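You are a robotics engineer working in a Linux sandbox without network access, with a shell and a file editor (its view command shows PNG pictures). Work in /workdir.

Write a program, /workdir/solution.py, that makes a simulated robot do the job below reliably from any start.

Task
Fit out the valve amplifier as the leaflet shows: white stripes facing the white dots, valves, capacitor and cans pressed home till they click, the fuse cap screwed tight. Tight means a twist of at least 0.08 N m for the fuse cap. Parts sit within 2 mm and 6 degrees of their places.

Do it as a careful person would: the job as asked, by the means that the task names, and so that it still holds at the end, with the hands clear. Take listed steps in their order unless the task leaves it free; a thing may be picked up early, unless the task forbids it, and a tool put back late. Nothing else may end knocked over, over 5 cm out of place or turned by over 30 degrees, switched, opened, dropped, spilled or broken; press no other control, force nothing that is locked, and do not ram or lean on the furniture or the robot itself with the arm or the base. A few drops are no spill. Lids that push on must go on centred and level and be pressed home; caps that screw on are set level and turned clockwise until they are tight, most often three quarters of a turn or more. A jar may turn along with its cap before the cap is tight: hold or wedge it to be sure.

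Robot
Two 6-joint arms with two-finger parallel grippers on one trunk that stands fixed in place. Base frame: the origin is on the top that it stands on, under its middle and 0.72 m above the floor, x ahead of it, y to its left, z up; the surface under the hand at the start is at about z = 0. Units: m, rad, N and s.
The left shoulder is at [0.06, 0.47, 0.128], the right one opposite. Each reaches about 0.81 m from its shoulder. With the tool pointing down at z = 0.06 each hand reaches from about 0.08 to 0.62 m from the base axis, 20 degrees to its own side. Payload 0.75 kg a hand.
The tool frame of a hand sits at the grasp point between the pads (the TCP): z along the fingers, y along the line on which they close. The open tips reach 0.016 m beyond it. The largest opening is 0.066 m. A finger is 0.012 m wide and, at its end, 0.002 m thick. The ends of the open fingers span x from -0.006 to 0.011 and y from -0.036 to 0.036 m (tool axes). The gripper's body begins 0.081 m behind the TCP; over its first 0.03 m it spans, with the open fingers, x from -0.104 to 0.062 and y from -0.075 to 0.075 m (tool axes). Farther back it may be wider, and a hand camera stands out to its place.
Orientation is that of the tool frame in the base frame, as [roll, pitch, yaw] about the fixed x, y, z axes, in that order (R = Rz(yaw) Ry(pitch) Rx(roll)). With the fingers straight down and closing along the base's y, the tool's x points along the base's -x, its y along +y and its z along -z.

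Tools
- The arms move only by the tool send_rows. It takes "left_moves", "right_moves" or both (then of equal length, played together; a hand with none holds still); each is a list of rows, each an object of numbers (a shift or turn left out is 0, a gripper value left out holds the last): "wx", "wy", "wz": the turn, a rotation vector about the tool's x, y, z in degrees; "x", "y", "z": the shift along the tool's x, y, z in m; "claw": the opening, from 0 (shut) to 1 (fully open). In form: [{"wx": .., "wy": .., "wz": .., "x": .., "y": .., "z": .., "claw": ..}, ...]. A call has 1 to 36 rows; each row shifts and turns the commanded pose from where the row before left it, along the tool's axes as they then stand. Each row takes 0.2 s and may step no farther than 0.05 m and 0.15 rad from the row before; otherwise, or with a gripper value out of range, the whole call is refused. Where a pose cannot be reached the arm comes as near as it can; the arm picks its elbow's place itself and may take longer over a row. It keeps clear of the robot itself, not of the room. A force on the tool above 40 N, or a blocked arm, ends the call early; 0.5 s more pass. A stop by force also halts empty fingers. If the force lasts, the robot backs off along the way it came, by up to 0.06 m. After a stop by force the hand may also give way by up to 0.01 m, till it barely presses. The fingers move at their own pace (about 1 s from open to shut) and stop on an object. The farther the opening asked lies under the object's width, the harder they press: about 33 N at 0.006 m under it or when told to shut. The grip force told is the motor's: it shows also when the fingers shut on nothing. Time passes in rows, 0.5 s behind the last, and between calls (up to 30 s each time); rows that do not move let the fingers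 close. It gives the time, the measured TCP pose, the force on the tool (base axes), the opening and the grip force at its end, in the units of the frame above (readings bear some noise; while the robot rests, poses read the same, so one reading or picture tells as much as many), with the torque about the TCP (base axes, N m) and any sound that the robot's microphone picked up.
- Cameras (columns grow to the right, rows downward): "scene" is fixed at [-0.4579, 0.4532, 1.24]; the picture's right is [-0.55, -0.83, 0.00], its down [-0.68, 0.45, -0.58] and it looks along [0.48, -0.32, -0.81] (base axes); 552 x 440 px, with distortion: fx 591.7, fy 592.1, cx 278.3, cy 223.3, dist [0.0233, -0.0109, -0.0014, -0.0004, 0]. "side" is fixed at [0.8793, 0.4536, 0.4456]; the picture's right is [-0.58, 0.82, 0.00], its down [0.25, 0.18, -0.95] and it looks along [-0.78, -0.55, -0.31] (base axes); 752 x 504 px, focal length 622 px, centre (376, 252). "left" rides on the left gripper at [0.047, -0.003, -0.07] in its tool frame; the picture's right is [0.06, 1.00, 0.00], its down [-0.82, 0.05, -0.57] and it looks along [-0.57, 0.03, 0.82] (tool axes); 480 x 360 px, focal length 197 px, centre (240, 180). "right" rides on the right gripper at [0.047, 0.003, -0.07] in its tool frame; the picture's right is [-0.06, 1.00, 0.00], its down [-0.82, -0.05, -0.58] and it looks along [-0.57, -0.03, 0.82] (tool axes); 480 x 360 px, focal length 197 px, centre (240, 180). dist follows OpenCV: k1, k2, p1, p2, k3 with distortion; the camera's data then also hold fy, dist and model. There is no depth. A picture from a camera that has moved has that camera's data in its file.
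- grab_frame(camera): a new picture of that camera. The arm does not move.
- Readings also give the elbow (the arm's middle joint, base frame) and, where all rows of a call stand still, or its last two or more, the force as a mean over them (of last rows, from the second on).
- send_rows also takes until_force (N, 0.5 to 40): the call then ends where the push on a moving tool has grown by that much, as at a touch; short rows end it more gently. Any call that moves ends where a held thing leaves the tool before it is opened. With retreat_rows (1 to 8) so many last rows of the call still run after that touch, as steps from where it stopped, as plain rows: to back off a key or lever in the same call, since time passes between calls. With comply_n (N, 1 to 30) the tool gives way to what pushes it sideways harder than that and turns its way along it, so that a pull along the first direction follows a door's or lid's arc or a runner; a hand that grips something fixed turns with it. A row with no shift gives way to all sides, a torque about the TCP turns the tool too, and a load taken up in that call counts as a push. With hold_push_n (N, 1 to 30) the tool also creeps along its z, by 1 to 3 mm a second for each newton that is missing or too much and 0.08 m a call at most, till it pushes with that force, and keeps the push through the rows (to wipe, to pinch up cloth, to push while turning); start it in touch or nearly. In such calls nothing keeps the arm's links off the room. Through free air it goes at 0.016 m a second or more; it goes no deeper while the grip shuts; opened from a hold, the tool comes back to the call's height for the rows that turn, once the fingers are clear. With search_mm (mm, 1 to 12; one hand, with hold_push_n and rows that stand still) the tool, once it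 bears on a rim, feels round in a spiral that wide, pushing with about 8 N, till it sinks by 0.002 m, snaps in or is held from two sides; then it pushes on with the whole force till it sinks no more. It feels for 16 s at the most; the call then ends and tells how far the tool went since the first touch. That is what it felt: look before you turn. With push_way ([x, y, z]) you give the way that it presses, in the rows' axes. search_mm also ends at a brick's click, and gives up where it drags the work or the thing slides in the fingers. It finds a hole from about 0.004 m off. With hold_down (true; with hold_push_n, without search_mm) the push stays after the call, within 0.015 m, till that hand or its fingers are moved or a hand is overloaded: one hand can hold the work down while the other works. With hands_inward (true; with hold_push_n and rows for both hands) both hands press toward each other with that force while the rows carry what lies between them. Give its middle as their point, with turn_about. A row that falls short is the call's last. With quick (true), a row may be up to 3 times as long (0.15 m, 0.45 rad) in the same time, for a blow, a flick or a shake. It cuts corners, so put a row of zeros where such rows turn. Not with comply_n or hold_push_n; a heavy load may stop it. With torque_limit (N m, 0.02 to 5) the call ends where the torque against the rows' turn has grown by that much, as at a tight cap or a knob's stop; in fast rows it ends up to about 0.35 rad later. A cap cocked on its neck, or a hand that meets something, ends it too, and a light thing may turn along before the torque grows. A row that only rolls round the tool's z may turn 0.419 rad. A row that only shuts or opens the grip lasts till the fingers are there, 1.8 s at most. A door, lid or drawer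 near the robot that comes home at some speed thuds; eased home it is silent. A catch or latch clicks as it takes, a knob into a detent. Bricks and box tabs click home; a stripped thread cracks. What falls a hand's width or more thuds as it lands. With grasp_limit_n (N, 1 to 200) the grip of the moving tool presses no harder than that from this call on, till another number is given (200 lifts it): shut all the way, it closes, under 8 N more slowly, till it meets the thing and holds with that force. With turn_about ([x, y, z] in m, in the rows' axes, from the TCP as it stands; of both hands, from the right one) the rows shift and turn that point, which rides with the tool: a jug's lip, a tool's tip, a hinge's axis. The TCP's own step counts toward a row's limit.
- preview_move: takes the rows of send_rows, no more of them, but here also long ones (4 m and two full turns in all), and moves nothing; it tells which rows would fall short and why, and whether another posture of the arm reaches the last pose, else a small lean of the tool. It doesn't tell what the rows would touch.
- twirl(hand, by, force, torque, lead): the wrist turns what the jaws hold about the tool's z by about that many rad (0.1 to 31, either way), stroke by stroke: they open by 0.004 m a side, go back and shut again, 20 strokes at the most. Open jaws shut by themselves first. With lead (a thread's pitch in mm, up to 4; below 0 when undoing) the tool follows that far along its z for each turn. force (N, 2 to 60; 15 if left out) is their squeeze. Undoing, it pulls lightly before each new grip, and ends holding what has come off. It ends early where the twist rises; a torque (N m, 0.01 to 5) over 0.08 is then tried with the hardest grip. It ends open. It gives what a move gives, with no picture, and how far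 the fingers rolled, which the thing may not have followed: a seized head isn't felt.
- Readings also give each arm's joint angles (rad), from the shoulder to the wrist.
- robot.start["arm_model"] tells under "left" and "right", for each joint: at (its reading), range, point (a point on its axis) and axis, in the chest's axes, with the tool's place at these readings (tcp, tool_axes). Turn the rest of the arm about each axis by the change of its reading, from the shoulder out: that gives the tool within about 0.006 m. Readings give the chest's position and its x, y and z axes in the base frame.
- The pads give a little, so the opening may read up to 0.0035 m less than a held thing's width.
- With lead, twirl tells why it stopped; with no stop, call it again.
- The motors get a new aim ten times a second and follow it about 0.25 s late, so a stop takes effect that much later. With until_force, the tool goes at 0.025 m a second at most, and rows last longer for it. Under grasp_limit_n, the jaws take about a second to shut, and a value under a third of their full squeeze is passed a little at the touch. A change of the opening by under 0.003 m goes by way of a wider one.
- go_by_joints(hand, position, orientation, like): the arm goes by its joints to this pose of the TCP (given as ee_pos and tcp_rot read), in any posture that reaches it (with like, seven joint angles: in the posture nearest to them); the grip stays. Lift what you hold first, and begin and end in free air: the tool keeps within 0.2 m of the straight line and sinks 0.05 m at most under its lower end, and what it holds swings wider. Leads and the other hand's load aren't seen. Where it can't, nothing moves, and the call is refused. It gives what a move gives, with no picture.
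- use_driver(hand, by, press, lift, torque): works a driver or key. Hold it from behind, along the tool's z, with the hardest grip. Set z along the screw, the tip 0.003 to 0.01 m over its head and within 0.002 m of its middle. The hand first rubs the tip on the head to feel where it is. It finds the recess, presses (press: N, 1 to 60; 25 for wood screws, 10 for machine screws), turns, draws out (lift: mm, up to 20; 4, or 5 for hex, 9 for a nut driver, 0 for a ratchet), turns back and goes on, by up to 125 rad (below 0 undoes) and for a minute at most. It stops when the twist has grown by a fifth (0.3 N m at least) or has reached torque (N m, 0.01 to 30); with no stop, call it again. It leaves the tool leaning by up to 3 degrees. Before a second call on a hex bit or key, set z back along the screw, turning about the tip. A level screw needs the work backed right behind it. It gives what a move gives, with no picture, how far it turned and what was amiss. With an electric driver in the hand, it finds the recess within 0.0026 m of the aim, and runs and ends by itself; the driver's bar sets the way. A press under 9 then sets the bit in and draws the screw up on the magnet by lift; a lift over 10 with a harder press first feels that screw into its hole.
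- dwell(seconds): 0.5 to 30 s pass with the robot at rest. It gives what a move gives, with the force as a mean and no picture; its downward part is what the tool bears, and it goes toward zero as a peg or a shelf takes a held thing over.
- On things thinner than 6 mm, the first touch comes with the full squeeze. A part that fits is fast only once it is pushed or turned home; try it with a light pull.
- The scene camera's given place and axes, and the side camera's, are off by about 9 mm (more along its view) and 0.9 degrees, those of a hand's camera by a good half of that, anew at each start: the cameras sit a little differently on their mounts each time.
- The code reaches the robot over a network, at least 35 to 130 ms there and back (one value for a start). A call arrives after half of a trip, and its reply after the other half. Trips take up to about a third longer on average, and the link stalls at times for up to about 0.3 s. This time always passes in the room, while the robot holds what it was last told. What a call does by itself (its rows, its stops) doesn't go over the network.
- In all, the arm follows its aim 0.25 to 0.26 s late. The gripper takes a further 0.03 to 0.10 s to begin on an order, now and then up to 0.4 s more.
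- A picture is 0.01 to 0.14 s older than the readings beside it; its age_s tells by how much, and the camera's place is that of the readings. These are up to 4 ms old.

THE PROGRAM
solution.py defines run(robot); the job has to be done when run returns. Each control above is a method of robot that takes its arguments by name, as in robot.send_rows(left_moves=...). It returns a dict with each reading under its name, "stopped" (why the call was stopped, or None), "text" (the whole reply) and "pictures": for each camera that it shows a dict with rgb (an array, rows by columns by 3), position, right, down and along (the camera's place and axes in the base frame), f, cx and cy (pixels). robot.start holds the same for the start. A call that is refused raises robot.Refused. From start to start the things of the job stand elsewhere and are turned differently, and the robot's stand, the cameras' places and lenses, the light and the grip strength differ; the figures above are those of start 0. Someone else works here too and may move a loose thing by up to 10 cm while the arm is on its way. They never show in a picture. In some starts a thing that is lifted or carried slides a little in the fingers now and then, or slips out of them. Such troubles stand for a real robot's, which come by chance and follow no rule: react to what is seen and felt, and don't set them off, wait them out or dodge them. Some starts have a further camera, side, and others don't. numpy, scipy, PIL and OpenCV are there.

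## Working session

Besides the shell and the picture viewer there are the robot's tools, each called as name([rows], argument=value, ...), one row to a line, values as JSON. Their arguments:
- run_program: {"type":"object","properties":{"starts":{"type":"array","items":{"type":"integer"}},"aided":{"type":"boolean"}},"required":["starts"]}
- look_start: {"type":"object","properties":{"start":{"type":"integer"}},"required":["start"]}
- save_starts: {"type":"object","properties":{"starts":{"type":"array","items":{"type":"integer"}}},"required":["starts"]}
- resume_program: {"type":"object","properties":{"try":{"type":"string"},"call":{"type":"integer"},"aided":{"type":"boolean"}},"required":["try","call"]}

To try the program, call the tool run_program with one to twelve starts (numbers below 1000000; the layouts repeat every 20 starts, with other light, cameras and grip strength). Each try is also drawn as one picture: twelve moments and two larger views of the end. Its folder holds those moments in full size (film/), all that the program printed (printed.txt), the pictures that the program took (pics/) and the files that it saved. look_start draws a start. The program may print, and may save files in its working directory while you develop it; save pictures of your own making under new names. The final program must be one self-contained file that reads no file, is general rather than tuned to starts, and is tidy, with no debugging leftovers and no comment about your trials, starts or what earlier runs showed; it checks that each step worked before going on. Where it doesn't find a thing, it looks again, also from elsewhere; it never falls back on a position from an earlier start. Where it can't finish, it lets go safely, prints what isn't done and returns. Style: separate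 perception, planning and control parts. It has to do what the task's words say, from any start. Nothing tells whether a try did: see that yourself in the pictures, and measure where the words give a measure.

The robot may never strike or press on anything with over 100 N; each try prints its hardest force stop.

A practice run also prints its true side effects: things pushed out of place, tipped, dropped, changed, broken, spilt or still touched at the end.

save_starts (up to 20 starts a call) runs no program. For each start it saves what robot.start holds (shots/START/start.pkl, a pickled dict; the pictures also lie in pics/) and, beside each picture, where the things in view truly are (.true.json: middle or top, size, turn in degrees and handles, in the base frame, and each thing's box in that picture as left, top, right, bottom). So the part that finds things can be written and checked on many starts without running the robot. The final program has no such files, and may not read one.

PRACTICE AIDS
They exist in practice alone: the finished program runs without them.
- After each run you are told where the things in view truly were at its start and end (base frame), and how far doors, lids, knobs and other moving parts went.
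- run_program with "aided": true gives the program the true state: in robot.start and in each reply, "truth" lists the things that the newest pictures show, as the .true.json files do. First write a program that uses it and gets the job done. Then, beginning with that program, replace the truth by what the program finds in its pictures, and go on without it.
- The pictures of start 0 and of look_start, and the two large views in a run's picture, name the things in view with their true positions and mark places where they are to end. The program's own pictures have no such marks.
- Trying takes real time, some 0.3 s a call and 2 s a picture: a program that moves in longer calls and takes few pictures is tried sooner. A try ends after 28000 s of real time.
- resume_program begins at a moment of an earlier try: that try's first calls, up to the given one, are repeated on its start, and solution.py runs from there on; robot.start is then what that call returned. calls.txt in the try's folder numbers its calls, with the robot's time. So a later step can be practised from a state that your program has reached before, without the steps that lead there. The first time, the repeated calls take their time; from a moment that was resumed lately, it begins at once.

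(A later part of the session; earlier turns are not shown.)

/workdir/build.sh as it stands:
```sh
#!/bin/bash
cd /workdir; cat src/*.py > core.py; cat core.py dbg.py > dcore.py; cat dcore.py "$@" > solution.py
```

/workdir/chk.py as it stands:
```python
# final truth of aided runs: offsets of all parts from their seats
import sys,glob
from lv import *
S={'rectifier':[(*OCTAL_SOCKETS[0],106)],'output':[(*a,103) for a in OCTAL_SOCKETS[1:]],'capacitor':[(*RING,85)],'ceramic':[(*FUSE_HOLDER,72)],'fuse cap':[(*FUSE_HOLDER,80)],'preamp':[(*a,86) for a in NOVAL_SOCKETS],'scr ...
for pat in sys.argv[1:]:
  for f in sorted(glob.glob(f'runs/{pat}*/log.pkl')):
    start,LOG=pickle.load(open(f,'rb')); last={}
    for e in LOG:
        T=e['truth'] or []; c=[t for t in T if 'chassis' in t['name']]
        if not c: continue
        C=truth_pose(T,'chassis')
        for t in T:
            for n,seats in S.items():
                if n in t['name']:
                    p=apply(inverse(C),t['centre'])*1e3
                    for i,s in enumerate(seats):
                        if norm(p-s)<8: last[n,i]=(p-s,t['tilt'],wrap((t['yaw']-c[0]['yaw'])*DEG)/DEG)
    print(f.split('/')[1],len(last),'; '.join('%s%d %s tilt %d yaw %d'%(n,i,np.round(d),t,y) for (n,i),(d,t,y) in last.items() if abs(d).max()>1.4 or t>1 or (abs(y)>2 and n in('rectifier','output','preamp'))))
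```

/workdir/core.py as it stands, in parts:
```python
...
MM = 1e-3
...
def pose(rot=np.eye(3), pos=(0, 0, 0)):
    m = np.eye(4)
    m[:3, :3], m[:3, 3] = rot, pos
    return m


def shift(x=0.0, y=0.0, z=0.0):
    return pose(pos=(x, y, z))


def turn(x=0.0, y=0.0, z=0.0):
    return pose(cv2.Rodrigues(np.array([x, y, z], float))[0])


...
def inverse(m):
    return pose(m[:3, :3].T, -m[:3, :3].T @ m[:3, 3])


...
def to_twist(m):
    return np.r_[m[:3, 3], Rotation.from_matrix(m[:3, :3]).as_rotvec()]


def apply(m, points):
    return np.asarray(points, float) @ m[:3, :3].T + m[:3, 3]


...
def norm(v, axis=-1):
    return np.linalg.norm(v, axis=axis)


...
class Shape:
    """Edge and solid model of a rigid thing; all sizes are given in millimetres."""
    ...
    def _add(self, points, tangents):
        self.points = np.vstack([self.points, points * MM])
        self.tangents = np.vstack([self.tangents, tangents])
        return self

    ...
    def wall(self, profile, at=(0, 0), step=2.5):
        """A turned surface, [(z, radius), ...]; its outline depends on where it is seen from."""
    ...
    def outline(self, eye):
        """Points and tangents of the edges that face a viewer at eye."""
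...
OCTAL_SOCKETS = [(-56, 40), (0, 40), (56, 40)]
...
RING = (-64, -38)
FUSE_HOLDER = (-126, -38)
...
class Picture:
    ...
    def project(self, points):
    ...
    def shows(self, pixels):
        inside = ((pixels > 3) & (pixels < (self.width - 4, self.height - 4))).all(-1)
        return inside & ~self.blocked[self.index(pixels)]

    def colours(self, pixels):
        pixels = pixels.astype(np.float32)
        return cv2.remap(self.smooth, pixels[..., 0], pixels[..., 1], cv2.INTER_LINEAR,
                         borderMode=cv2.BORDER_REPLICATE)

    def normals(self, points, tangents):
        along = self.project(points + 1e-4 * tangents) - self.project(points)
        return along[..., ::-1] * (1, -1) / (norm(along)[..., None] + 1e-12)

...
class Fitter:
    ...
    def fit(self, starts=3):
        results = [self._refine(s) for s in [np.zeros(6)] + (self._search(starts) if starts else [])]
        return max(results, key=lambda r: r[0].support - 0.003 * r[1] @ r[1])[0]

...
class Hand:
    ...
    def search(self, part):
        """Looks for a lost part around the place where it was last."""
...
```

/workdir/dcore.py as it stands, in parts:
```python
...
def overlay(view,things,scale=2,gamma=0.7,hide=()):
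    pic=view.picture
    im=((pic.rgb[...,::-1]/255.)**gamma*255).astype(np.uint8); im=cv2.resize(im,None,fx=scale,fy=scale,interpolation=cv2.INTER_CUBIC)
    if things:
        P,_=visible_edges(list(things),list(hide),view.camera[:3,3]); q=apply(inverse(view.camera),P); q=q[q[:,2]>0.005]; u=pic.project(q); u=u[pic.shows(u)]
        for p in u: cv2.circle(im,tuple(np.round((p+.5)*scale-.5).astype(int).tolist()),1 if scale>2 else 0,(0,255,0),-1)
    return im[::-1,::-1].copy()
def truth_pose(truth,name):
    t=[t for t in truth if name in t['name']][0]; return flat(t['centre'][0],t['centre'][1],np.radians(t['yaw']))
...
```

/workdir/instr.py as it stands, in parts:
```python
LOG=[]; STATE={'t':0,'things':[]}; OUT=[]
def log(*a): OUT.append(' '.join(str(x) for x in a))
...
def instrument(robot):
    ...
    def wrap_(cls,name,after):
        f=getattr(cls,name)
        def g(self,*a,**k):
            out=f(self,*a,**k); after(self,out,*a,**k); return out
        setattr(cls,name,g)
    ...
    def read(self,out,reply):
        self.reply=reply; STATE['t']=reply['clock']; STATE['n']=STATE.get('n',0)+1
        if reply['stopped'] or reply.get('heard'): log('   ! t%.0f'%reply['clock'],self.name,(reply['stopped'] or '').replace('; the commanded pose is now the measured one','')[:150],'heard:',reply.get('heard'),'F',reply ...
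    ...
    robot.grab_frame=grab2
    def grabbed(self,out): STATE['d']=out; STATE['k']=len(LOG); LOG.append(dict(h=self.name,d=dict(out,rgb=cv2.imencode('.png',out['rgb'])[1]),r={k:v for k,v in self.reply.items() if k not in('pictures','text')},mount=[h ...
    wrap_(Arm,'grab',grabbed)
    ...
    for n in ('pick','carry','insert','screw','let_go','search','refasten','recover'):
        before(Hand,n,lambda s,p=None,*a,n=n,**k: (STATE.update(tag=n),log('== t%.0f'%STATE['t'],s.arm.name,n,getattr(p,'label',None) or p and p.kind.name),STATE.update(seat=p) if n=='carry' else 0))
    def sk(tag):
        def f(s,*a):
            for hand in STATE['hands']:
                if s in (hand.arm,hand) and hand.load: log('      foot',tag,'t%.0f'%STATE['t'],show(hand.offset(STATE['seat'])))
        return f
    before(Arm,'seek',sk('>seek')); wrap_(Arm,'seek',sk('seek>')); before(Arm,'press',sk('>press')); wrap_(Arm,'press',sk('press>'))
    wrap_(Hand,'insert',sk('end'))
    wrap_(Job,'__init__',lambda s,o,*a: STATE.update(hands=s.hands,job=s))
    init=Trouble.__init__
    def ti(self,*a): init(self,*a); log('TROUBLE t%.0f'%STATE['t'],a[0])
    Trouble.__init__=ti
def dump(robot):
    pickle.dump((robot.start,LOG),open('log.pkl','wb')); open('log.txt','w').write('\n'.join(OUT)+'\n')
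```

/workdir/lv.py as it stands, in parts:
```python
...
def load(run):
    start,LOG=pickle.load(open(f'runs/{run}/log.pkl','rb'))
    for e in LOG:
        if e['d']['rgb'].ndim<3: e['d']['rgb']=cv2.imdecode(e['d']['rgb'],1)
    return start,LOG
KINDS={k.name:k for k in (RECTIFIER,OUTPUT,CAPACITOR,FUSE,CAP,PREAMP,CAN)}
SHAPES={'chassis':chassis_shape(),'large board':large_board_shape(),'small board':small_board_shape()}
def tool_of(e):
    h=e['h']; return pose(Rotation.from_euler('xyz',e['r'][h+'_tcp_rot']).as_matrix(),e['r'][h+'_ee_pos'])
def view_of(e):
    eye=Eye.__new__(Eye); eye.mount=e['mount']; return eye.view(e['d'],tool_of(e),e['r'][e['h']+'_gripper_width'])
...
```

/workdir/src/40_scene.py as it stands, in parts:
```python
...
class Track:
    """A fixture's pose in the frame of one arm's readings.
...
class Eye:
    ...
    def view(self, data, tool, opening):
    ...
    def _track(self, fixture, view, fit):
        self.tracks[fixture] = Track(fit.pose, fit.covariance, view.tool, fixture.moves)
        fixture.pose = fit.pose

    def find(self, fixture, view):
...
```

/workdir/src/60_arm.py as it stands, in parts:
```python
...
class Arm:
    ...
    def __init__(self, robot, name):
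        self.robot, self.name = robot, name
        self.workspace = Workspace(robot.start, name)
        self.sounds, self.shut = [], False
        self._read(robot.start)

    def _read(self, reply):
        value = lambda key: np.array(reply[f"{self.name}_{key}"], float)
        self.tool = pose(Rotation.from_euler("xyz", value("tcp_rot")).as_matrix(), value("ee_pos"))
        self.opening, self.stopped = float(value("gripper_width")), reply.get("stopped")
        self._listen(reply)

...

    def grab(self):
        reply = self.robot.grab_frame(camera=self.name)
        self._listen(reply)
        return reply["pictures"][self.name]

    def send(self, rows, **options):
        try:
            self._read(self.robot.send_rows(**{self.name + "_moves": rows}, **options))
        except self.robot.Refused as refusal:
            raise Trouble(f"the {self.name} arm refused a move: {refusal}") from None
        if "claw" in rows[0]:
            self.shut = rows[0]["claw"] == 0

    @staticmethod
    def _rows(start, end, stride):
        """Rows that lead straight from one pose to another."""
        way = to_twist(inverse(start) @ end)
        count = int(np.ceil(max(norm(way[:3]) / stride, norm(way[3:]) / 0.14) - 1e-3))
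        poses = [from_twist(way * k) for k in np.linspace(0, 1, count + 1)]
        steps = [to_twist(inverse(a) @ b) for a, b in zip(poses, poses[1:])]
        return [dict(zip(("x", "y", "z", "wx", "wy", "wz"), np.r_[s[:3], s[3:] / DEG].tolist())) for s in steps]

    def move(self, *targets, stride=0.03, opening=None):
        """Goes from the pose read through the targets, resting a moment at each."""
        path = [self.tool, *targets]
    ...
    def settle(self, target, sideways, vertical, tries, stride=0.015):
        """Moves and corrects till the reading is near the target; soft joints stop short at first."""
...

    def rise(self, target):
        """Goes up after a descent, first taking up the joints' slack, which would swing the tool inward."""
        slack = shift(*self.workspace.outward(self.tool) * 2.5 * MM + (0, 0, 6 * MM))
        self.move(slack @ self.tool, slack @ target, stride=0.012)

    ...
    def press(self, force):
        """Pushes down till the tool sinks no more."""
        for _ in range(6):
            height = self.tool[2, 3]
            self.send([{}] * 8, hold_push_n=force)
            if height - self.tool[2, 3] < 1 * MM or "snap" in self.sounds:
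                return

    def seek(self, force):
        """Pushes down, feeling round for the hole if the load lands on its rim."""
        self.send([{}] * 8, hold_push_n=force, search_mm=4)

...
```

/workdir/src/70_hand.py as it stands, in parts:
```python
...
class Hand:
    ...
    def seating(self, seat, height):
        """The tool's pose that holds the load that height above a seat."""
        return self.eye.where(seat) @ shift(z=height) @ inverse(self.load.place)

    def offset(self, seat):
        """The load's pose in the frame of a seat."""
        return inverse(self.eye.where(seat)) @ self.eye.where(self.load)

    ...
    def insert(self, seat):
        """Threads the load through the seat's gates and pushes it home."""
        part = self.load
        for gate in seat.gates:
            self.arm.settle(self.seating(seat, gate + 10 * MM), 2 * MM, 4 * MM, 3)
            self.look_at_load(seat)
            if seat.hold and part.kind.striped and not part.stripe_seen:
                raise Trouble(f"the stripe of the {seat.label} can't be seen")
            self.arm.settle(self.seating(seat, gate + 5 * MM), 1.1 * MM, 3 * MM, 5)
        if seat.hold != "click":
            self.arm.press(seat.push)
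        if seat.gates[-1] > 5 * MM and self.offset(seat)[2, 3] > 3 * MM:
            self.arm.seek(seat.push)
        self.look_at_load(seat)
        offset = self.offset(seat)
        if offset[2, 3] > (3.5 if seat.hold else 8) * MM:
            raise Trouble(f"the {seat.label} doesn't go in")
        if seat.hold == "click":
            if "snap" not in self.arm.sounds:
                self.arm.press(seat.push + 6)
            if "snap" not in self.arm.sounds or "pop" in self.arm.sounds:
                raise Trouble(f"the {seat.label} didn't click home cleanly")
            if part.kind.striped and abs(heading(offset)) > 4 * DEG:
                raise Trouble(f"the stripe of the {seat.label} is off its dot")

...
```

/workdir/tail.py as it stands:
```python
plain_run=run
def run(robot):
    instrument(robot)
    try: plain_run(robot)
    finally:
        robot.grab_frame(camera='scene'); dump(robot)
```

```bash
cd /workdir && cp -r src src_v2 && python3 - <<'E'
p='src/60_arm.py'; s=open(p).read()
s=s.replace('''        self.sounds, self.shut = [], False
        self._read(robot.start)
''','''        self.sounds, self.shut = [], False
        self.lean = np.eye(3)  # turns the orientation that the motors tell into the true one
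        self._read(robot.start)
''')
s=s.replace('''pose(Rotation.from_euler("xyz", value("tcp_rot")).as_matrix(), value("ee_pos"))''','''pose(self.lean @ Rotation.from_euler("xyz", value("tcp_rot")).as_matrix(), value("ee_pos"))''')
s=s.replace('''    def grab(self):''','''    def level(self, up):
        """Corrects the readings, by which a level thing was seen with that normal. Returns the correction."""
        at = shift(*self.tool[:3, 3])
        correction = at @ turn(*np.cross(up, (0, 0, 1))) @ inverse(at)
        self.lean, self.tool = correction[:3, :3] @ self.lean, correction @ self.tool
        return correction

    def grab(self):''')
s=s.replace('''    @staticmethod
    def _rows(start, end, stride):
        """Rows that lead straight from one pose to another."""
''','''    def _rows(self, start, end, stride):
        """Rows that lead straight from one pose to another."""
        start, end = (pose(self.lean.T @ m[:3, :3], m[:3, 3]) for m in (start, end))
''')
s=s.replace('''    def rise(self, target):''','''    def feed(self, target, rim, overtravel):
        """Comes down on the target in short steps, each of which takes out the sideways error.

        The tool passes the height rim only when it is well centred. It stops at a click, or when its
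        command lies overtravel beyond what it bears on.
        """
        lag = 0.0
        for step in range(30):
            error, before = to_twist(inverse(self.tool) @ target), self.tool[2, 3]
            down = 3 * MM
            if error[2] > rim and norm(error[:2]) > 0.8 * MM and step < 10:
                down = np.clip(error[2] - rim - 2 * MM, 0, down)
            self.move(target @ shift(z=down - error[2]))
            lag = max(lag + down - (before - self.tool[2, 3]), 0)
            if lag > overtravel or "snap" in self.sounds:
                return

    def rise(self, target):''')
s=s.replace('''self.send([{}] * 8, hold_push_n=force, search_mm=4)''','''down = self.tool[:3, :3].T @ self.lean @ (0, 0, -1)
        self.send([{}] * 8, hold_push_n=force, search_mm=4, push_way=down.tolist())''')
open(p,'w').write(s)
p='src/40_scene.py'; s=open(p).read()
s=s.replace('''        self.tracks[fixture] = Track(fit.pose, fit.covariance, view.tool, fixture.moves)
        fixture.pose = fit.pose
''','''        correction = self.arm.level(fit.pose[:3, 2])
        view.tool, view.camera, fixture.pose = (correction @ m for m in (view.tool, view.camera, fit.pose))
        self.tracks[fixture] = Track(fixture.pose, fit.covariance, view.tool, fixture.moves)
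''')
open(p,'w').write(s)
p='src/70_hand.py'; s=open(p).read()
s=s.replace('''            self.arm.settle(self.seating(seat, gate + 5 * MM), 1.1 * MM, 3 * MM, 5)
        if seat.hold != "click":
            self.arm.press(seat.push)
        if seat.gates[-1] > 5 * MM and self.offset(seat)[2, 3] > 3 * MM:
            self.arm.seek(seat.push)
''','''            if gate > seat.gates[-1]:
                self.arm.settle(self.seating(seat, gate + 5 * MM), 1.1 * MM, 3 * MM, 5)
        self.arm.feed(self.seating(seat, 0), seat.gates[-1], (15 if seat.hold == "click" else 7) * MM)
        if seat.gates[-1] > 5 * MM and self.offset(seat)[2, 3] > 3 * MM:
            self.arm.seek(seat.push)
''')
open(p,'w').write(s)
p='instr.py'; s=open(p).read()
s=s.replace("""    wrap_(Hand,'insert',sk('end'))
""","""    wrap_(Hand,'insert',sk('end'))
    before(Arm,'feed',lambda s,*a: (STATE.update(feed=1),sk('>feed')(s))); wrap_(Arm,'feed',lambda s,o,*a: (STATE.update(feed=0),sk('feed>')(s)))
    def stepped(s,o,*a,**k):
        if STATE.get('feed'):
            hand=[h for h in STATE['hands'] if h.arm is s][0]
            if hand.load: log('         step',np.round(to_twist(hand.offset(STATE['seat']))[:3]*1e3,1),'F',s.reply[s.name+'_wrist_force'])
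    wrap_(Arm,'move',stepped)
    wrap_(Eye,'_track',lambda s,o,F,v,f: LOG[-1].update(track=F.pose,tool=v.tool))
""")
s=s.replace("tag=STATE.get('tag'),kind=None","tool=self.tool,tag=STATE.get('tag'),kind=None")
open(p,'w').write(s)
p='lv.py'; s=open(p).read()
s=s.replace("""def tool_of(e):
""","""def tool_of(e):
    if 'tool' in e: return e['tool']
""")
open(p,'w').write(s)
E
./build.sh instr.py tail.py; python3 -c "import solution"
```

```text
(no output)
```

run_program(starts=[2014], aided=true)

```text
start 2014: the program ran to its end; ended at 832 s after 499 calls; force stops 0; side effects: none; picture: runs/018_start2014/film.png
truly, at the start (base frame, m): amplifier chassis middle [0.234, -0.012, 0.058], turned -87.0 degrees; ceramic fuse middle [0.176, 0.25, 0.025], turned -97.0 degrees; rectifier valve middle [0.32, 0.313, 0.059], turned -57.0 degrees; output valve middle [0.311, 0.234, 0.056], turned -152.0 degrees; output valve middle [0.253, 0.321, 0.056], turned -72.0 degrees; smoothing capacitor middle [0.243, 0.242, 0.038], turned -97.0 degrees; fuse cap middle [0.185, 0.329, 0.022], turned -97.0 degrees; preamp valve middle [0.199, -0.237, 0.037], turned -90.0 degrees; preamp valve middle [0.265, -0.237, 0.037], turned -90.0 degrees; preamp valve middle [0.331, -0.237, 0.037], turned -90.0 degrees; screening can middle [0.199, -0.305, 0.041], turned -90.0 degrees; screening can middle [0.265, -0.305, 0.041], turned -90.0 degrees; screening can middle [0.331, -0.305, 0.041], turned -90.0 degrees; small valve board middle [0.265, -0.271, 0.009], turned -90.0 degrees; large valve board middle [0.248, 0.282, 0.012], turned -97.0 degrees; amplifier leaflet middle [0.501, -0.425, 0.133], turned -87.0 degrees
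truly, at the end (base frame, m): amplifier chassis middle [0.234, -0.012, 0.058], turned -87.0 degrees; ceramic fuse middle [0.19, 0.112, 0.072], turned -87.0 degrees; rectifier valve middle [0.271, 0.046, 0.106], turned -88.0 degrees; output valve middle [0.274, -0.01, 0.103], turned -87.0 degrees; output valve middle [0.277, -0.066, 0.103], turned -87.0 degrees; smoothing capacitor middle [0.193, 0.05, 0.085], turned -87.0 degrees; fuse cap middle [0.19, 0.112, 0.08], turned -86.0 degrees; preamp valve middle [0.196, -0.014, 0.086], turned -87.0 degrees; preamp valve middle [0.199, -0.07, 0.086], turned -87.0 degrees; preamp valve middle [0.202, -0.126, 0.086], turned -87.0 degrees; screening can middle [0.196, -0.014, 0.088], turned -95.0 degrees; screening can middle [0.199, -0.07, 0.088], turned -87.0 degrees; screening can middle [0.202, -0.126, 0.088], turned -87.0 degrees; large valve board middle [0.246, 0.285, 0.012], turned -97.0 degrees; small valve board middle [0.261, -0.276, 0.009], turned -88.0 degrees; amplifier leaflet middle [0.501, -0.425, 0.133], turned -87.0 degrees
Setback: the fuse cap isn't in the fingers.
The amplifier is fitted out.
```

```bash
cd /workdir; cat > fd.py <<'E'
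import sys,re
for run in sys.argv[1:]:
    out=''
    for l in open(f'runs/{run}/log.txt'):
        if l.startswith('==') and 'insert' in l: out+='\n'+l.strip()[3:].replace('insert ','')+': '
        m=re.search(r'(step|foot \S+).*?\[(.*?)\]',l)
        if m and m[1] not in('foot feed>','foot >seek','foot >press'): out+=('' if m[1]=='step' else m[1][5:])+'('+','.join(m[2].split())+')'+(' F%.0f '%float(l.split(',')[-1].strip()[:-1]) if m[1]=='step' else ' ')
        m=re.search(r'heard: ([a-z, ]+) F',l)
        if m: out+=m[1].upper()+' '
        if l.startswith('TROUBLE'): out+='TROUBLE '
    print(out)
E
python3 fd.py 018_start2014
```

```text
t124 left rectifier: >feed(1.2,1.8,19.3) (-1.2,-0.9,12.3) F-2 (1.7,-0.2,11.9) F1 (1.,-0.6,8.6) F2 (0.1,-0.8,3.5) F1 (0.1,-0.7,1.9) F1 SNAP (-0.5,2.,0.4) F3 end(-0.2,-1.1,0.3) 
t160 left waiting output valve: >feed(1.9,1.6,16.8) (-2.,-0.9,10.8) F-1 (2.4,0.1,9.4) F2 (-0.1,0.1,6.9) F2 (0.3,0.1,5.) F3 (0.1,0.,2.2) F2 (-0.2,-0.3,0.5) F9 (0.3,-0.2,0.4) F12 end(0.5,-0.5,0.4) 
t209 right middle output valve: >feed(-3.,-2.,22.6) (1.6,1.6,16.2) F3 (0.3,-0.3,5.4) F1 (0.3,-0.3,1.3) F2 (0.3,-0.3,1.4) F4 (-0.3,-0.1,1.5) F6 (-0.2,-0.1,1.4) F2 (-0.1,0.,1.3) F2 SNAP (-0.3,1.4,0.3) F2 end(0.1,-0.2,-0.2) 
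t248 left waiting output valve: >feed(-2.9,0.1,9.8) (2.7,-0.5,10.1) F1 (0.6,-0.1,7.6) F1 (0.5,-0.1,7.4) F-0 (0.6,-0.2,6.8) F2 end(0.7,-0.7,6.9) 
t291 right right output valve: >feed(-3.3,-0.3,20.4) (1.,-0.6,13.7) F2 (1.6,-0.6,10.5) F2 (-0.8,-0.1,8.5) F1 (-1.3,-1.1,8.1) F0 (-0.1,-0.4,6.2) F3 (0.2,-0.5,2.5) F2 (-0.2,-0.1,0.9) F4 SNAP (-0.2,1.,-0.4) F10 end(0.,-0.2,-0.3) 
t326 left capacitor: >feed(1.,-0.8,21.2) (-1.1,-0.4,16.8) F2 (-0.2,-0.,16.8) F2 (0.6,-0.1,14.6) F2 (0.2,-0.,11.1) F3 (-0.1,-0.1,8.6) F3 (0.1,-0.,7.6) F6 (0.,-0.2,4.4) F12 (0.3,-0.1,3.1) F11 (0.2,-0.,1.7) F12 SNAP (0.2,-0.,0.2) F12 end(0.1,-0.3,0.3) 
t363 left fuse: >feed(0.7,-0.5,30.3) (-1.2,-0.2,26.7) F1 (0.4,0.8,23.4) F3 (0.4,0.8,19.1) F2 (-0.1,0.4,16.3) F2 (0.,0.6,14.9) F2 (0.5,0.7,11.8) F2 (-0.3,0.3,8.) F2 (0.7,-0.,5.9) F2 (0.5,0.3,3.4) F2 (-0.4,0.,1.) F3 (-0.3,0.3,-0.7) F8 (1.,0.6,-0.7) F15 end(0.6,0.5,-0.5) 
t409 left fuse cap: >feed(0.1,0.7,17.1) (-0.,-0.,15.7) F1 (-0.4,0.,12.5) F2 (-0.4,-0.4,8.2) F0 (0.6,-0.7,6.9) F2 (1.,-0.8,3.9) F3 (1.5,-0.5,3.5) F12 (2.,-0.5,3.2) F13 seek>(0.1,1.7,-2.2) end(0.1,1.5,-2.2) TROUBLE 
t599 right left preamp valve: >feed(-0.6,-0.9,16.5) (0.4,-1.,14.2) F3 (0.7,0.2,7.9) F2 (-0.4,0.6,7.5) F3 (-1.,0.5,6.2) F5 (-0.1,-0.1,3.4) F2 (0.5,-0.5,1.6) F6 SNAP (-0.,-0.3,0.3) F9 end(-0.2,-0.7,0.3) 
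t635 right middle preamp valve: >feed(0.6,-1.5,17.7) (-1.7,0.8,17.4) F2 (-0.1,0.,12.5) F2 (0.6,0.2,12.1) F3 (0.1,0.4,8.9) F3 (-0.3,1.,5.) F3 (-0.1,-0.6,1.8) F2 (-0.5,-0.4,0.9) F5 SNAP (-0.6,-0.1,0.2) F12 end(-0.,-0.4,0.1) 
t673 right right preamp valve: >feed(-0.6,0.1,15.2) (0.6,-0.5,11.8) F3 (-0.1,0.4,10.7) F3 (0.4,0.1,6.6) F2 (-0.4,-0.2,3.5) F3 (-0.2,-0.3,1.5) F5 SNAP (-0.3,-0.3,0.5) F9 end(-0.3,-0.5,0.4) 
t710 right left can: >feed(1.,0.2,20.6) (2.,-0.6,18.8) F-2 (1.7,-0.2,15.7) F-1 (-2.7,0.5,15.3) F2 (-1.5,-0.4,13.3) F3 (-0.6,-1.6,10.8) F2 (1.1,-1.6,10.4) F-0 (1.7,-0.4,10.2) F-0 (-0.4,0.8,8.4) F2 (-1.,0.7,8.2) F6 (-0.9,0.5,5.3) F3 (-1.,0.5,1.4) F4 SNAP (-0.4,0.6,-0.2) F6 end(-0.2,-0.2,-0.2) 
t758 right middle can: >feed(1.3,0.4,20.6) (1.,-1.7,16.3) F2 (-1.9,-0.6,14.5) F2 (-1.3,-0.3,12.2) F4 (0.6,-0.9,10.2) F3 (-0.3,-0.3,9.) F2 (0.3,-0.4,5.6) F3 (0.3,-0.5,0.9) F0 SNAP (0.,-0.4,0.1) F9 end(-0.2,-0.,-0.1) 
t803 right right can: >feed(-0.9,0.6,22.6) (-0.7,0.5,18.9) F2 (1.4,-0.2,16.6) F3 (-0.6,-0.2,13.4) F3 (0.7,-0.1,9.9) F3 (-0.5,-0.3,7.7) F4 (0.1,-0.8,4.2) F4 (-0.1,-0.7,1.6) F4 SNAP (-0.4,-0.3,-0.5) F8 end(-0.4,-0.5,-0.2) 
```

```bash
cd /workdir && awk '/insert fuse cap/,/pick preamp/' runs/018_start2014/log.txt | grep -v step | cut -c1-200 | head -48; python3 chk.py 018; head -5 runs/018_start2014/calls.txt; uptime
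```

```text
== t409 left insert fuse cap
        T fuse cap [0.19, 0.111, 0.112] yaw -87.0 tilt 1 (28 mm)
  [49] t414 chassis 0.72/549 mm [ 0.1 -0.2 -0.2] deg [ 0.   0.1 -0.2]
      fuse cap held 0.79/31 mm [-0.   0.7 -2.6] deg [-1.2 -0.  -0. ]
        T fuse cap [0.189, 0.112, 0.102] yaw -87.0 tilt 2 (10 mm)
  [50] t419 chassis 0.69/475 mm [-0.1 -0.3 -0. ] deg [ 0.1 -0.  -0.1]
      fuse cap held 0.93/32 mm [-0.   0.4 -0.8] deg [-0.3  0.  -0. ]
      foot >feed t419 mm [ 0.1  0.7 17.1] deg [-0.2 -0.2 -0.1]
      foot feed> t429 mm [ 2.  -0.5  3.2] deg [ 0.1 -0.6 -0. ]
      foot >seek t429 mm [ 2.  -0.5  3.2] deg [ 0.1 -0.6 -0. ]
   ! t434 left stopped in row 8 (left hand): it sank and bears again, or is held from two sides heard: None F [1.1, -3.1, 1.5] Tz 0.0 w 23.7 p [0.194, 0.1151, 0.098]
      foot seek> t434 mm [ 0.1  1.7 -2.2] deg [ 0.1 -0.4  0.7]
        T fuse cap [0.19, 0.112, 0.083] yaw -86.0 tilt 0 (19 mm)
  [51] t434 chassis 0.62/330 mm [ 0.1 -0.1  0.2] deg [-0.1 -0.1  0. ]
      fuse cap held 0.83/29 mm [-0.  -0.2  0.1] deg [-1.9  0.  -0. ]
      foot end t434 mm [ 0.1  1.5 -2.2] deg [-1.7 -0.4  0.7]
== t434 left screw fuse cap
        T fuse cap [0.19, 0.112, 0.083] yaw -161.0 tilt 0 (0 mm)
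  [52] t442 chassis 0.66/218 mm [ 0.8  0.  -0.3] deg [-0.4  0.   0.3]
        T fuse cap [0.19, 0.112, 0.083] yaw 51.0 tilt 0 (0 mm)
  [53] t456 chassis 0.64/215 mm [-0.2 -0.5  0. ] deg [-0.1  0.1 -0.1]
        T fuse cap [0.19, 0.112, 0.082] yaw -97.0 tilt 0 (1 mm)
  [54] t474 chassis 0.70/206 mm [-0.2 -0.2 -0.4] deg [ 0.   0.1 -0.1]
        T fuse cap [0.19, 0.112, 0.082] yaw 115.0 tilt 0 (0 mm)
  [55] t488 chassis 0.70/216 mm [0.  0.  0.2] deg [-0.1 -0.   0.1]
        T fuse cap [0.19, 0.112, 0.081] yaw -34.0 tilt 0 (1 mm)
  [56] t500 chassis 0.69/222 mm [0.1 0.3 0.3] deg [ 0.  -0.1  0. ]
        T fuse cap [0.19, 0.112, 0.081] yaw 178.0 tilt 0 (0 mm)
  [57] t516 chassis 0.70/219 mm [ 0.2  0.1 -0.5] deg [ 0. -0.  0.]
        T fuse cap [0.19, 0.112, 0.081] yaw 29.0 tilt 0 (0 mm)
  [58] t530 chassis 0.68/214 mm [-0.  -0.5 -0.1] deg [ 0.  0. -0.]
   ! t539 left stopped in row 12 (left hand): the torque grew by the amount asked heard: None F [1.2, -1.6, 1.3] Tz -0.14 w 23.5 p [0.1938, 0.115, 0.0965]
        T fuse cap [0.19, 0.112, 0.08] yaw -83.0 tilt 0 (1 mm)
  [59] t542 chassis 0.68/205 mm [0.  0.5 0.4] deg [ 0.  -0.   0.1]
   ! t553 left stopped in row 13 (left hand): the torque grew by the amount asked heard: None F [-0.6, 0.2, 0.9] Tz -0.07 w 14.1 p [0.1813, 0.1114, 0.0988]
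TROUBLE t553 the fuse cap isn't in the fingers
== t553 left recover None
== t556 left refasten fuse cap
        T fuse cap [0.19, 0.112, 0.08] yaw -86.0 tilt 0 (0 mm)
  [60] t560 chassis 0.78/299 mm [-0.3  0.7  0.2] deg [ 0.1 -0.   0.1]
  [61] t565 chassis 0.69/214 mm [ 0.3 -0.9  0.2] deg [-0.1  0.  -0.2]
== t569 left screw fuse cap
   ! t570 left stopped in row 2 (left hand): the torque grew by the amount asked heard: None F [0.1, -3.5, 0.2] Tz -0.09 w 23.5 p [0.1936, 0.114, 0.0986]
        T fuse cap [0.19, 0.112, 0.08] yaw -78.0 tilt 0 (0 mm)
  [62] t572 chassis 0.70/211 mm [-0.  -0.  -0.4] deg [-0.  -0.   0.1]
   ! t577 left stopped in row 4 (left hand): the torque grew by the amount asked heard: None F [0.3, -0.5, 3.9] Tz -0.1 w 23.8 p [0.1926, 0.113, 0.0984]
== t577 left let_go fuse cap
== t583 right pick preamp valve
018_start2014 12 
1 2.9 s send_rows
2 5.2 s send_rows
3 6.0 s send_rows
4 6.0 s grab_frame
5 8.4 s send_rows
 23:15:41 up  5:07,  0 users,  load average: 0.04, 0.12, 0.16
```

```bash
cd /workdir && cat > acc.py <<'E'
import sys,glob,collections
from lv import *
NAMES={'rectifier':('rectifier',49),'output valve':('output',46),'capacitor':('capacitor',29),'fuse':('ceramic',16),'fuse cap':('fuse cap',11),'preamp valve':('preamp',26.7),'can':('screening',32)}
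R=collections.defaultdict(list)
for pat in sys.argv[1:]:
  for f in sorted(glob.glob(f'runs/{pat}*/log.pkl')):
    start,LOG=pickle.load(open(f,'rb'))
    for k,e in enumerate(LOG):
        if not(e.get('held') and e.get('F')=='chassis' and e['tag']=='insert'): continue
        T=e['truth']; n,h=NAMES[e['kind']]
        if not [t for t in T if 'chassis' in t['name']]: continue
        C=truth_pose(T,'chassis'); rel=inverse(e['track'])@e['part']; p=apply(rel,(0,0,h*MM))*1e3
        c=[(apply(inverse(C),t['centre'])*1e3,t['tilt']) for t in T if n in t['name']]
        if not c: continue
        q,tilt=min(c,key=lambda a:norm(a[0]-p)); d=p-q; tl=np.degrees(np.arccos(rel[2,2]))
        R[e['kind']].append(np.r_[d,tl-tilt])
        if norm(d[:2])>2.3 or abs(tl-tilt)>2.2: print(f.split('/')[1],k,e['kind'],np.round(d,1),'tilt seen %.1f true %d'%(tl,tilt),'sup %.2f'%e['psupport'])
for n,v in R.items(): v=np.array(v); print(n,len(v),'mean',np.round(v.mean(0),1),'sd',np.round(v.std(0),1))
E
python3 acc.py 016 017 018
```

```text
016_start8 13 rectifier [0.2 1.5 0.3] tilt seen 0.7 true 3 sup 0.83
016_start8 14 rectifier [0.6 1.7 0.7] tilt seen 2.6 true 0 sup 0.78
016_start8 33 capacitor [-0.4 -1.   0.6] tilt seen 2.4 true 0 sup 0.75
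016_start8 48 fuse cap [ 0.3  2.4 -4.8] tilt seen 0.5 true 3 sup 0.89
016_start8 49 fuse cap [-0.1  2.8 -5.2] tilt seen 0.2 true 2 sup 0.81
017_start1013 73 can [-1.3 -2.3  0.6] tilt seen 0.5 true 1 sup 0.76
017_start2014 13 rectifier [-1.1  0.7 -0.4] tilt seen 0.2 true 3 sup 0.79
017_start2014 14 rectifier [-0.2  0.7  0.4] tilt seen 3.3 true 0 sup 0.79
017_start2014 32 output valve [0.3 1.7 2.3] tilt seen 0.4 true 3 sup 0.79
017_start2014 33 output valve [0.9 1.  2.1] tilt seen 0.5 true 3 sup 0.81
017_start3015 13 rectifier [0.6 1.5 0.5] tilt seen 0.6 true 3 sup 0.76
017_start3015 14 rectifier [0.4 1.4 0.7] tilt seen 0.8 true 3 sup 0.70
017_start3015 19 rectifier [0.4 1.8 0.4] tilt seen 3.1 true 0 sup 0.82
017_start3015 24 output valve [0.7 2.2 0.4] tilt seen 0.6 true 1 sup 0.65
017_start3015 56 fuse cap [ 0.4  1.6 -7.4] tilt seen 0.1 true 3 sup 0.87
017_start3015 70 preamp valve [-0.4 -0.6 -0.2] tilt seen 4.2 true 8 sup 0.84
017_start4016 14 rectifier [-1.1  0.3  0.6] tilt seen 2.5 true 0 sup 0.77
017_start4016 41 fuse [ 0.1 -0.9 -1. ] tilt seen 1.0 true 4 sup 0.72
017_start5017 13 rectifier [0.1 0.9 0.3] tilt seen 0.3 true 3 sup 0.85
017_start6018 13 rectifier [-0.2  1.5  0.2] tilt seen 0.8 true 3 sup 0.77
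017_start6018 14 rectifier [0.  2.1 0.3] tilt seen 2.6 true 0 sup 0.76
017_start6018 24 output valve [ 0.8  2.8 -0.9] tilt seen 1.4 true 1 sup 0.84
017_start6018 30 output valve [ 0.1  2.1 -1.7] tilt seen 2.7 true 0 sup 0.71
017_start6018 47 fuse cap [ 0.1  1.1 -3.9] tilt seen 2.2 true 0 sup 0.92
018_start2014 14 rectifier [-0.4  0.8  0.3] tilt seen 3.4 true 0 sup 0.76
018_start2014 28 output valve [-0.2  2.3  1.8] tilt seen 1.2 true 2 sup 0.81
rectifier 18 mean [-0.2  1.2  0.3 -0.1] sd [0.5 0.5 0.4 2.4]
output valve 56 mean [-0.1  1.   0.2 -0.2] sd [0.5 0.6 0.9 1.2]
capacitor 18 mean [ 0.2 -0.3  0.2  0.1] sd [0.4 0.7 0.3 0.7]
fuse 16 mean [-0.  -0.6 -0.7 -0.3] sd [0.4 0.5 0.7 1. ]
fuse cap 24 mean [ 0.1  1.1 -5.5 -0.3] sd [0.4 0.7 1.  1.6]
preamp valve 52 mean [-0.1  0.1  0.3  0.1] sd [0.5 0.6 0.4 0.9]
can 87 mean [-0.2  0.  -0.1 -0. ] sd [0.5 0.6 0.4 0.5]
```

```bash
cd /workdir && cat > ov.py <<'E'
import sys,glob
from lv import *
SEAT={'rectifier':[(*OCTAL_SOCKETS[0],57)],'output valve':[(*a,57) for a in OCTAL_SOCKETS[1:]],'fuse cap':[(*FUSE_HOLDER,70)],'capacitor':[(*RING,56)]}
def seated(pats,kind):
  for pat in pats:
    for f in sorted(glob.glob(f'runs/{pat}*/log.pkl')):
        start,LOG=pickle.load(open(f,'rb'))
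        for k,e in enumerate(LOG[:-1]):
            if e.get('held') and e['kind']==kind and e.get('F')=='chassis' and e['tag']=='insert' and LOG[k+1]['tag'] not in('insert','carry'):
                p=apply(inverse(e['track']),e['part'][:3,3])*1e3; s=min(SEAT[kind],key=lambda s:norm(p-s))
                if norm(p-s)<6:
                    e['d']['rgb']=cv2.imdecode(e['d']['rgb'],1)
                    yield f.split('/')[1],k,e,e['track']@shift(*np.array(s)*MM)
if __name__=='__main__':
    ims=[]
    for kind in 'rectifier','output valve','fuse cap':
        for run,k,e,w in list(seated(['017_start1013','017_start5017'],kind))[:1]:
            v=view_of(e); a=overlay(v,[],scale=3); b=overlay(v,[(KINDS[kind].shape,w)],scale=3)
            ims.append(np.vstack([x[3*20:3*230,3*165:3*325] for x in (a,b)]))
    cv2.imwrite('v/a.png',np.hstack(ims))
E
python3 ov.py
```

```text
(no output)
```

View /workdir/v/a.png

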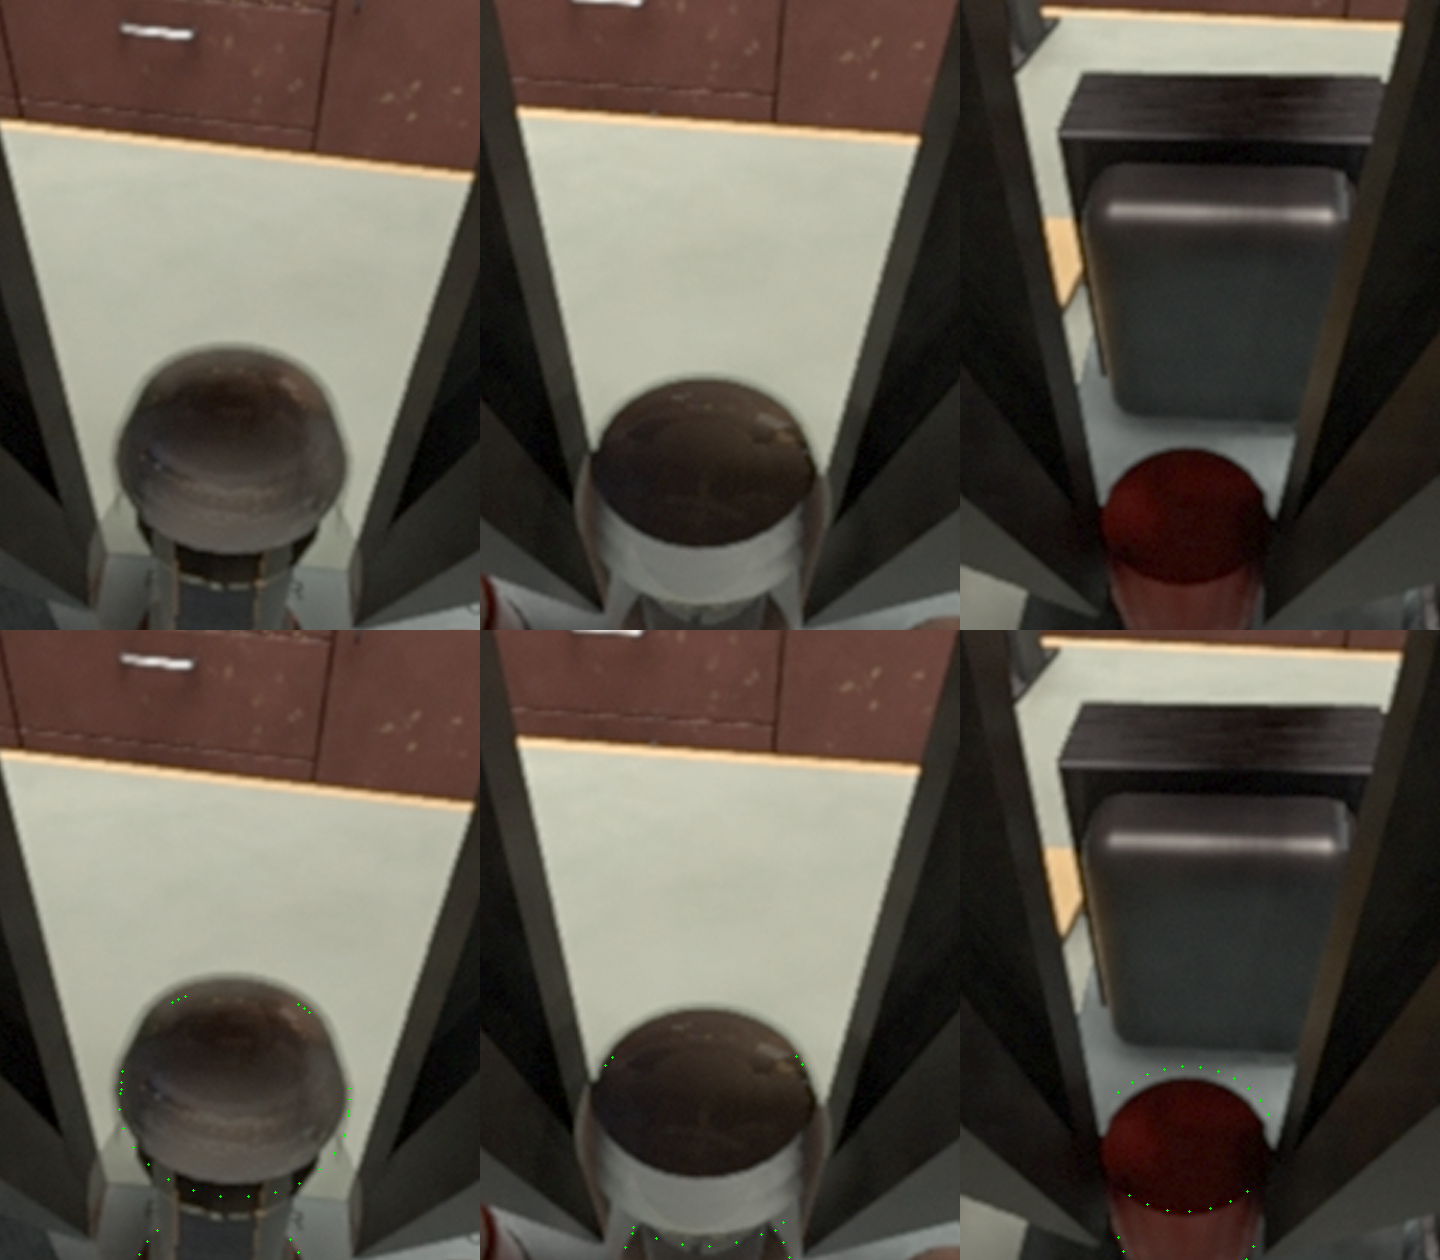

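```bash
cd /workdir && cat > cal.py <<'E'
from ov import *
from scipy.optimize import minimize
def strength(views,make,sel=None):
    tot=[]
    sh=make
    for v,w in views:
        eye=apply(inverse(w),v.camera[:3,3]); P,T=sh.outline(eye)
        if sel: m=sel(P); P,T=P[m],T[m]
        if not len(P): tot.append(0); continue
        m=inverse(v.camera)@w; q=apply(m,P); u=v.picture.project(q); n=v.picture.normals(q,T@m[:3,:3].T)
        c=v.picture.colours(np.stack([u+n*.8,u-n*.8],1)); g=norm(c[:,0]-c[:,1])/(c.mean((1,2))+15)
        tot.append((np.minimum(g,.5)*v.picture.shows(u)).mean())
    return np.mean(tot)
def dense(z,r):
    a=np.linspace(0,2*np.pi,90,endpoint=False); c,s=np.cos(a),np.sin(a)
    return Shape()._add(np.c_[r*c,r*s,0*a+z],np.c_[-s,c,0*a])
def peaks(M,zs,rs,n=4):
    out=[]; M=M.copy()
    for _ in range(n):
        i,j=np.unravel_index(M.argmax(),M.shape); out.append('(z %.1f r %.1f: %.2f)'%(zs[i],rs[j],M[i,j])); M[max(i-5,0):i+6,max(j-8,0):j+9]=0
    return ' '.join(out)
def dome(z0,a,c):
    t=np.linspace(0,1.45,30); return Shape().wall([(z0+c*np.sin(x),a*np.cos(x)) for x in t])
if __name__=='__main__':
  for kind,zs,rs in ('rectifier',np.arange(78,94,.4),np.arange(10,17,.2)),('output valve',np.arange(72,90,.4),np.arange(10,17,.2)),('fuse cap',np.arange(20,29,.3),np.arange(9,14,.2)):
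    V=[(view_of(e),w) for run,k,e,w in seated(['016','017','018'],kind)][:12]
    print(kind,len(V))
    for name,sel in ('near',lambda P:P[:,1]<0.001),('all',None):
        M=np.array([[strength(V,dense(z,r),sel) for r in rs] for z in zs]); print('  ',name,peaks(M,zs,rs))
    if kind!='fuse cap':
        res=[]
        for z0 in np.arange(76,92,2.):
          for a in np.arange(12,16.1,.4):
            for c in np.arange(6,17,.7): res.append((strength(V[:5],dome(z0,a,c)),z0,a,c))
        res.sort(reverse=True); print(np.round(res[:5],2))
E
time python3 cal.py
```

```text
rectifier 8
   near (z 88.4 r 12.4: 0.42) (z 79.6 r 11.0: 0.41) (z 82.0 r 11.8: 0.33) (z 86.0 r 12.2: 0.28)
   all (z 88.8 r 12.6: 0.35) (z 93.6 r 11.0: 0.32) (z 80.4 r 11.4: 0.29) (z 78.0 r 11.0: 0.26)
[[ 0.49 86.   12.4  13.7 ]
 [ 0.49 86.   12.8  13.  ]
 [ 0.48 88.   12.4  10.2 ]
 [ 0.48 88.   12.   10.9 ]
 [ 0.48 88.   12.4  10.9 ]]
output valve 12
   near (z 87.6 r 11.6: 0.29) (z 85.2 r 10.4: 0.24) (z 72.4 r 11.0: 0.23) (z 74.8 r 11.6: 0.20)
   all (z 87.6 r 11.6: 0.37) (z 84.4 r 10.0: 0.20) (z 86.0 r 13.4: 0.19) (z 83.6 r 15.8: 0.18)
[[ 0.39 86.   12.    6.  ]
 [ 0.38 86.   12.    6.7 ]
 [ 0.38 86.   12.    7.4 ]
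 [ 0.36 84.   12.   10.9 ]
 [ 0.36 84.   12.   10.2 ]]
fuse cap 7
   near (z 22.4 r 9.6: 0.20) (z 20.6 r 9.0: 0.19) (z 24.2 r 10.6: 0.18) (z 26.0 r 11.8: 0.16)
   all (z 25.4 r 11.4: 0.26) (z 27.5 r 9.8: 0.20) (z 27.2 r 11.8: 0.16) (z 23.6 r 12.8: 0.15)
real	1m14.990s
user	1m12.500s
sys	0m1.041s
```

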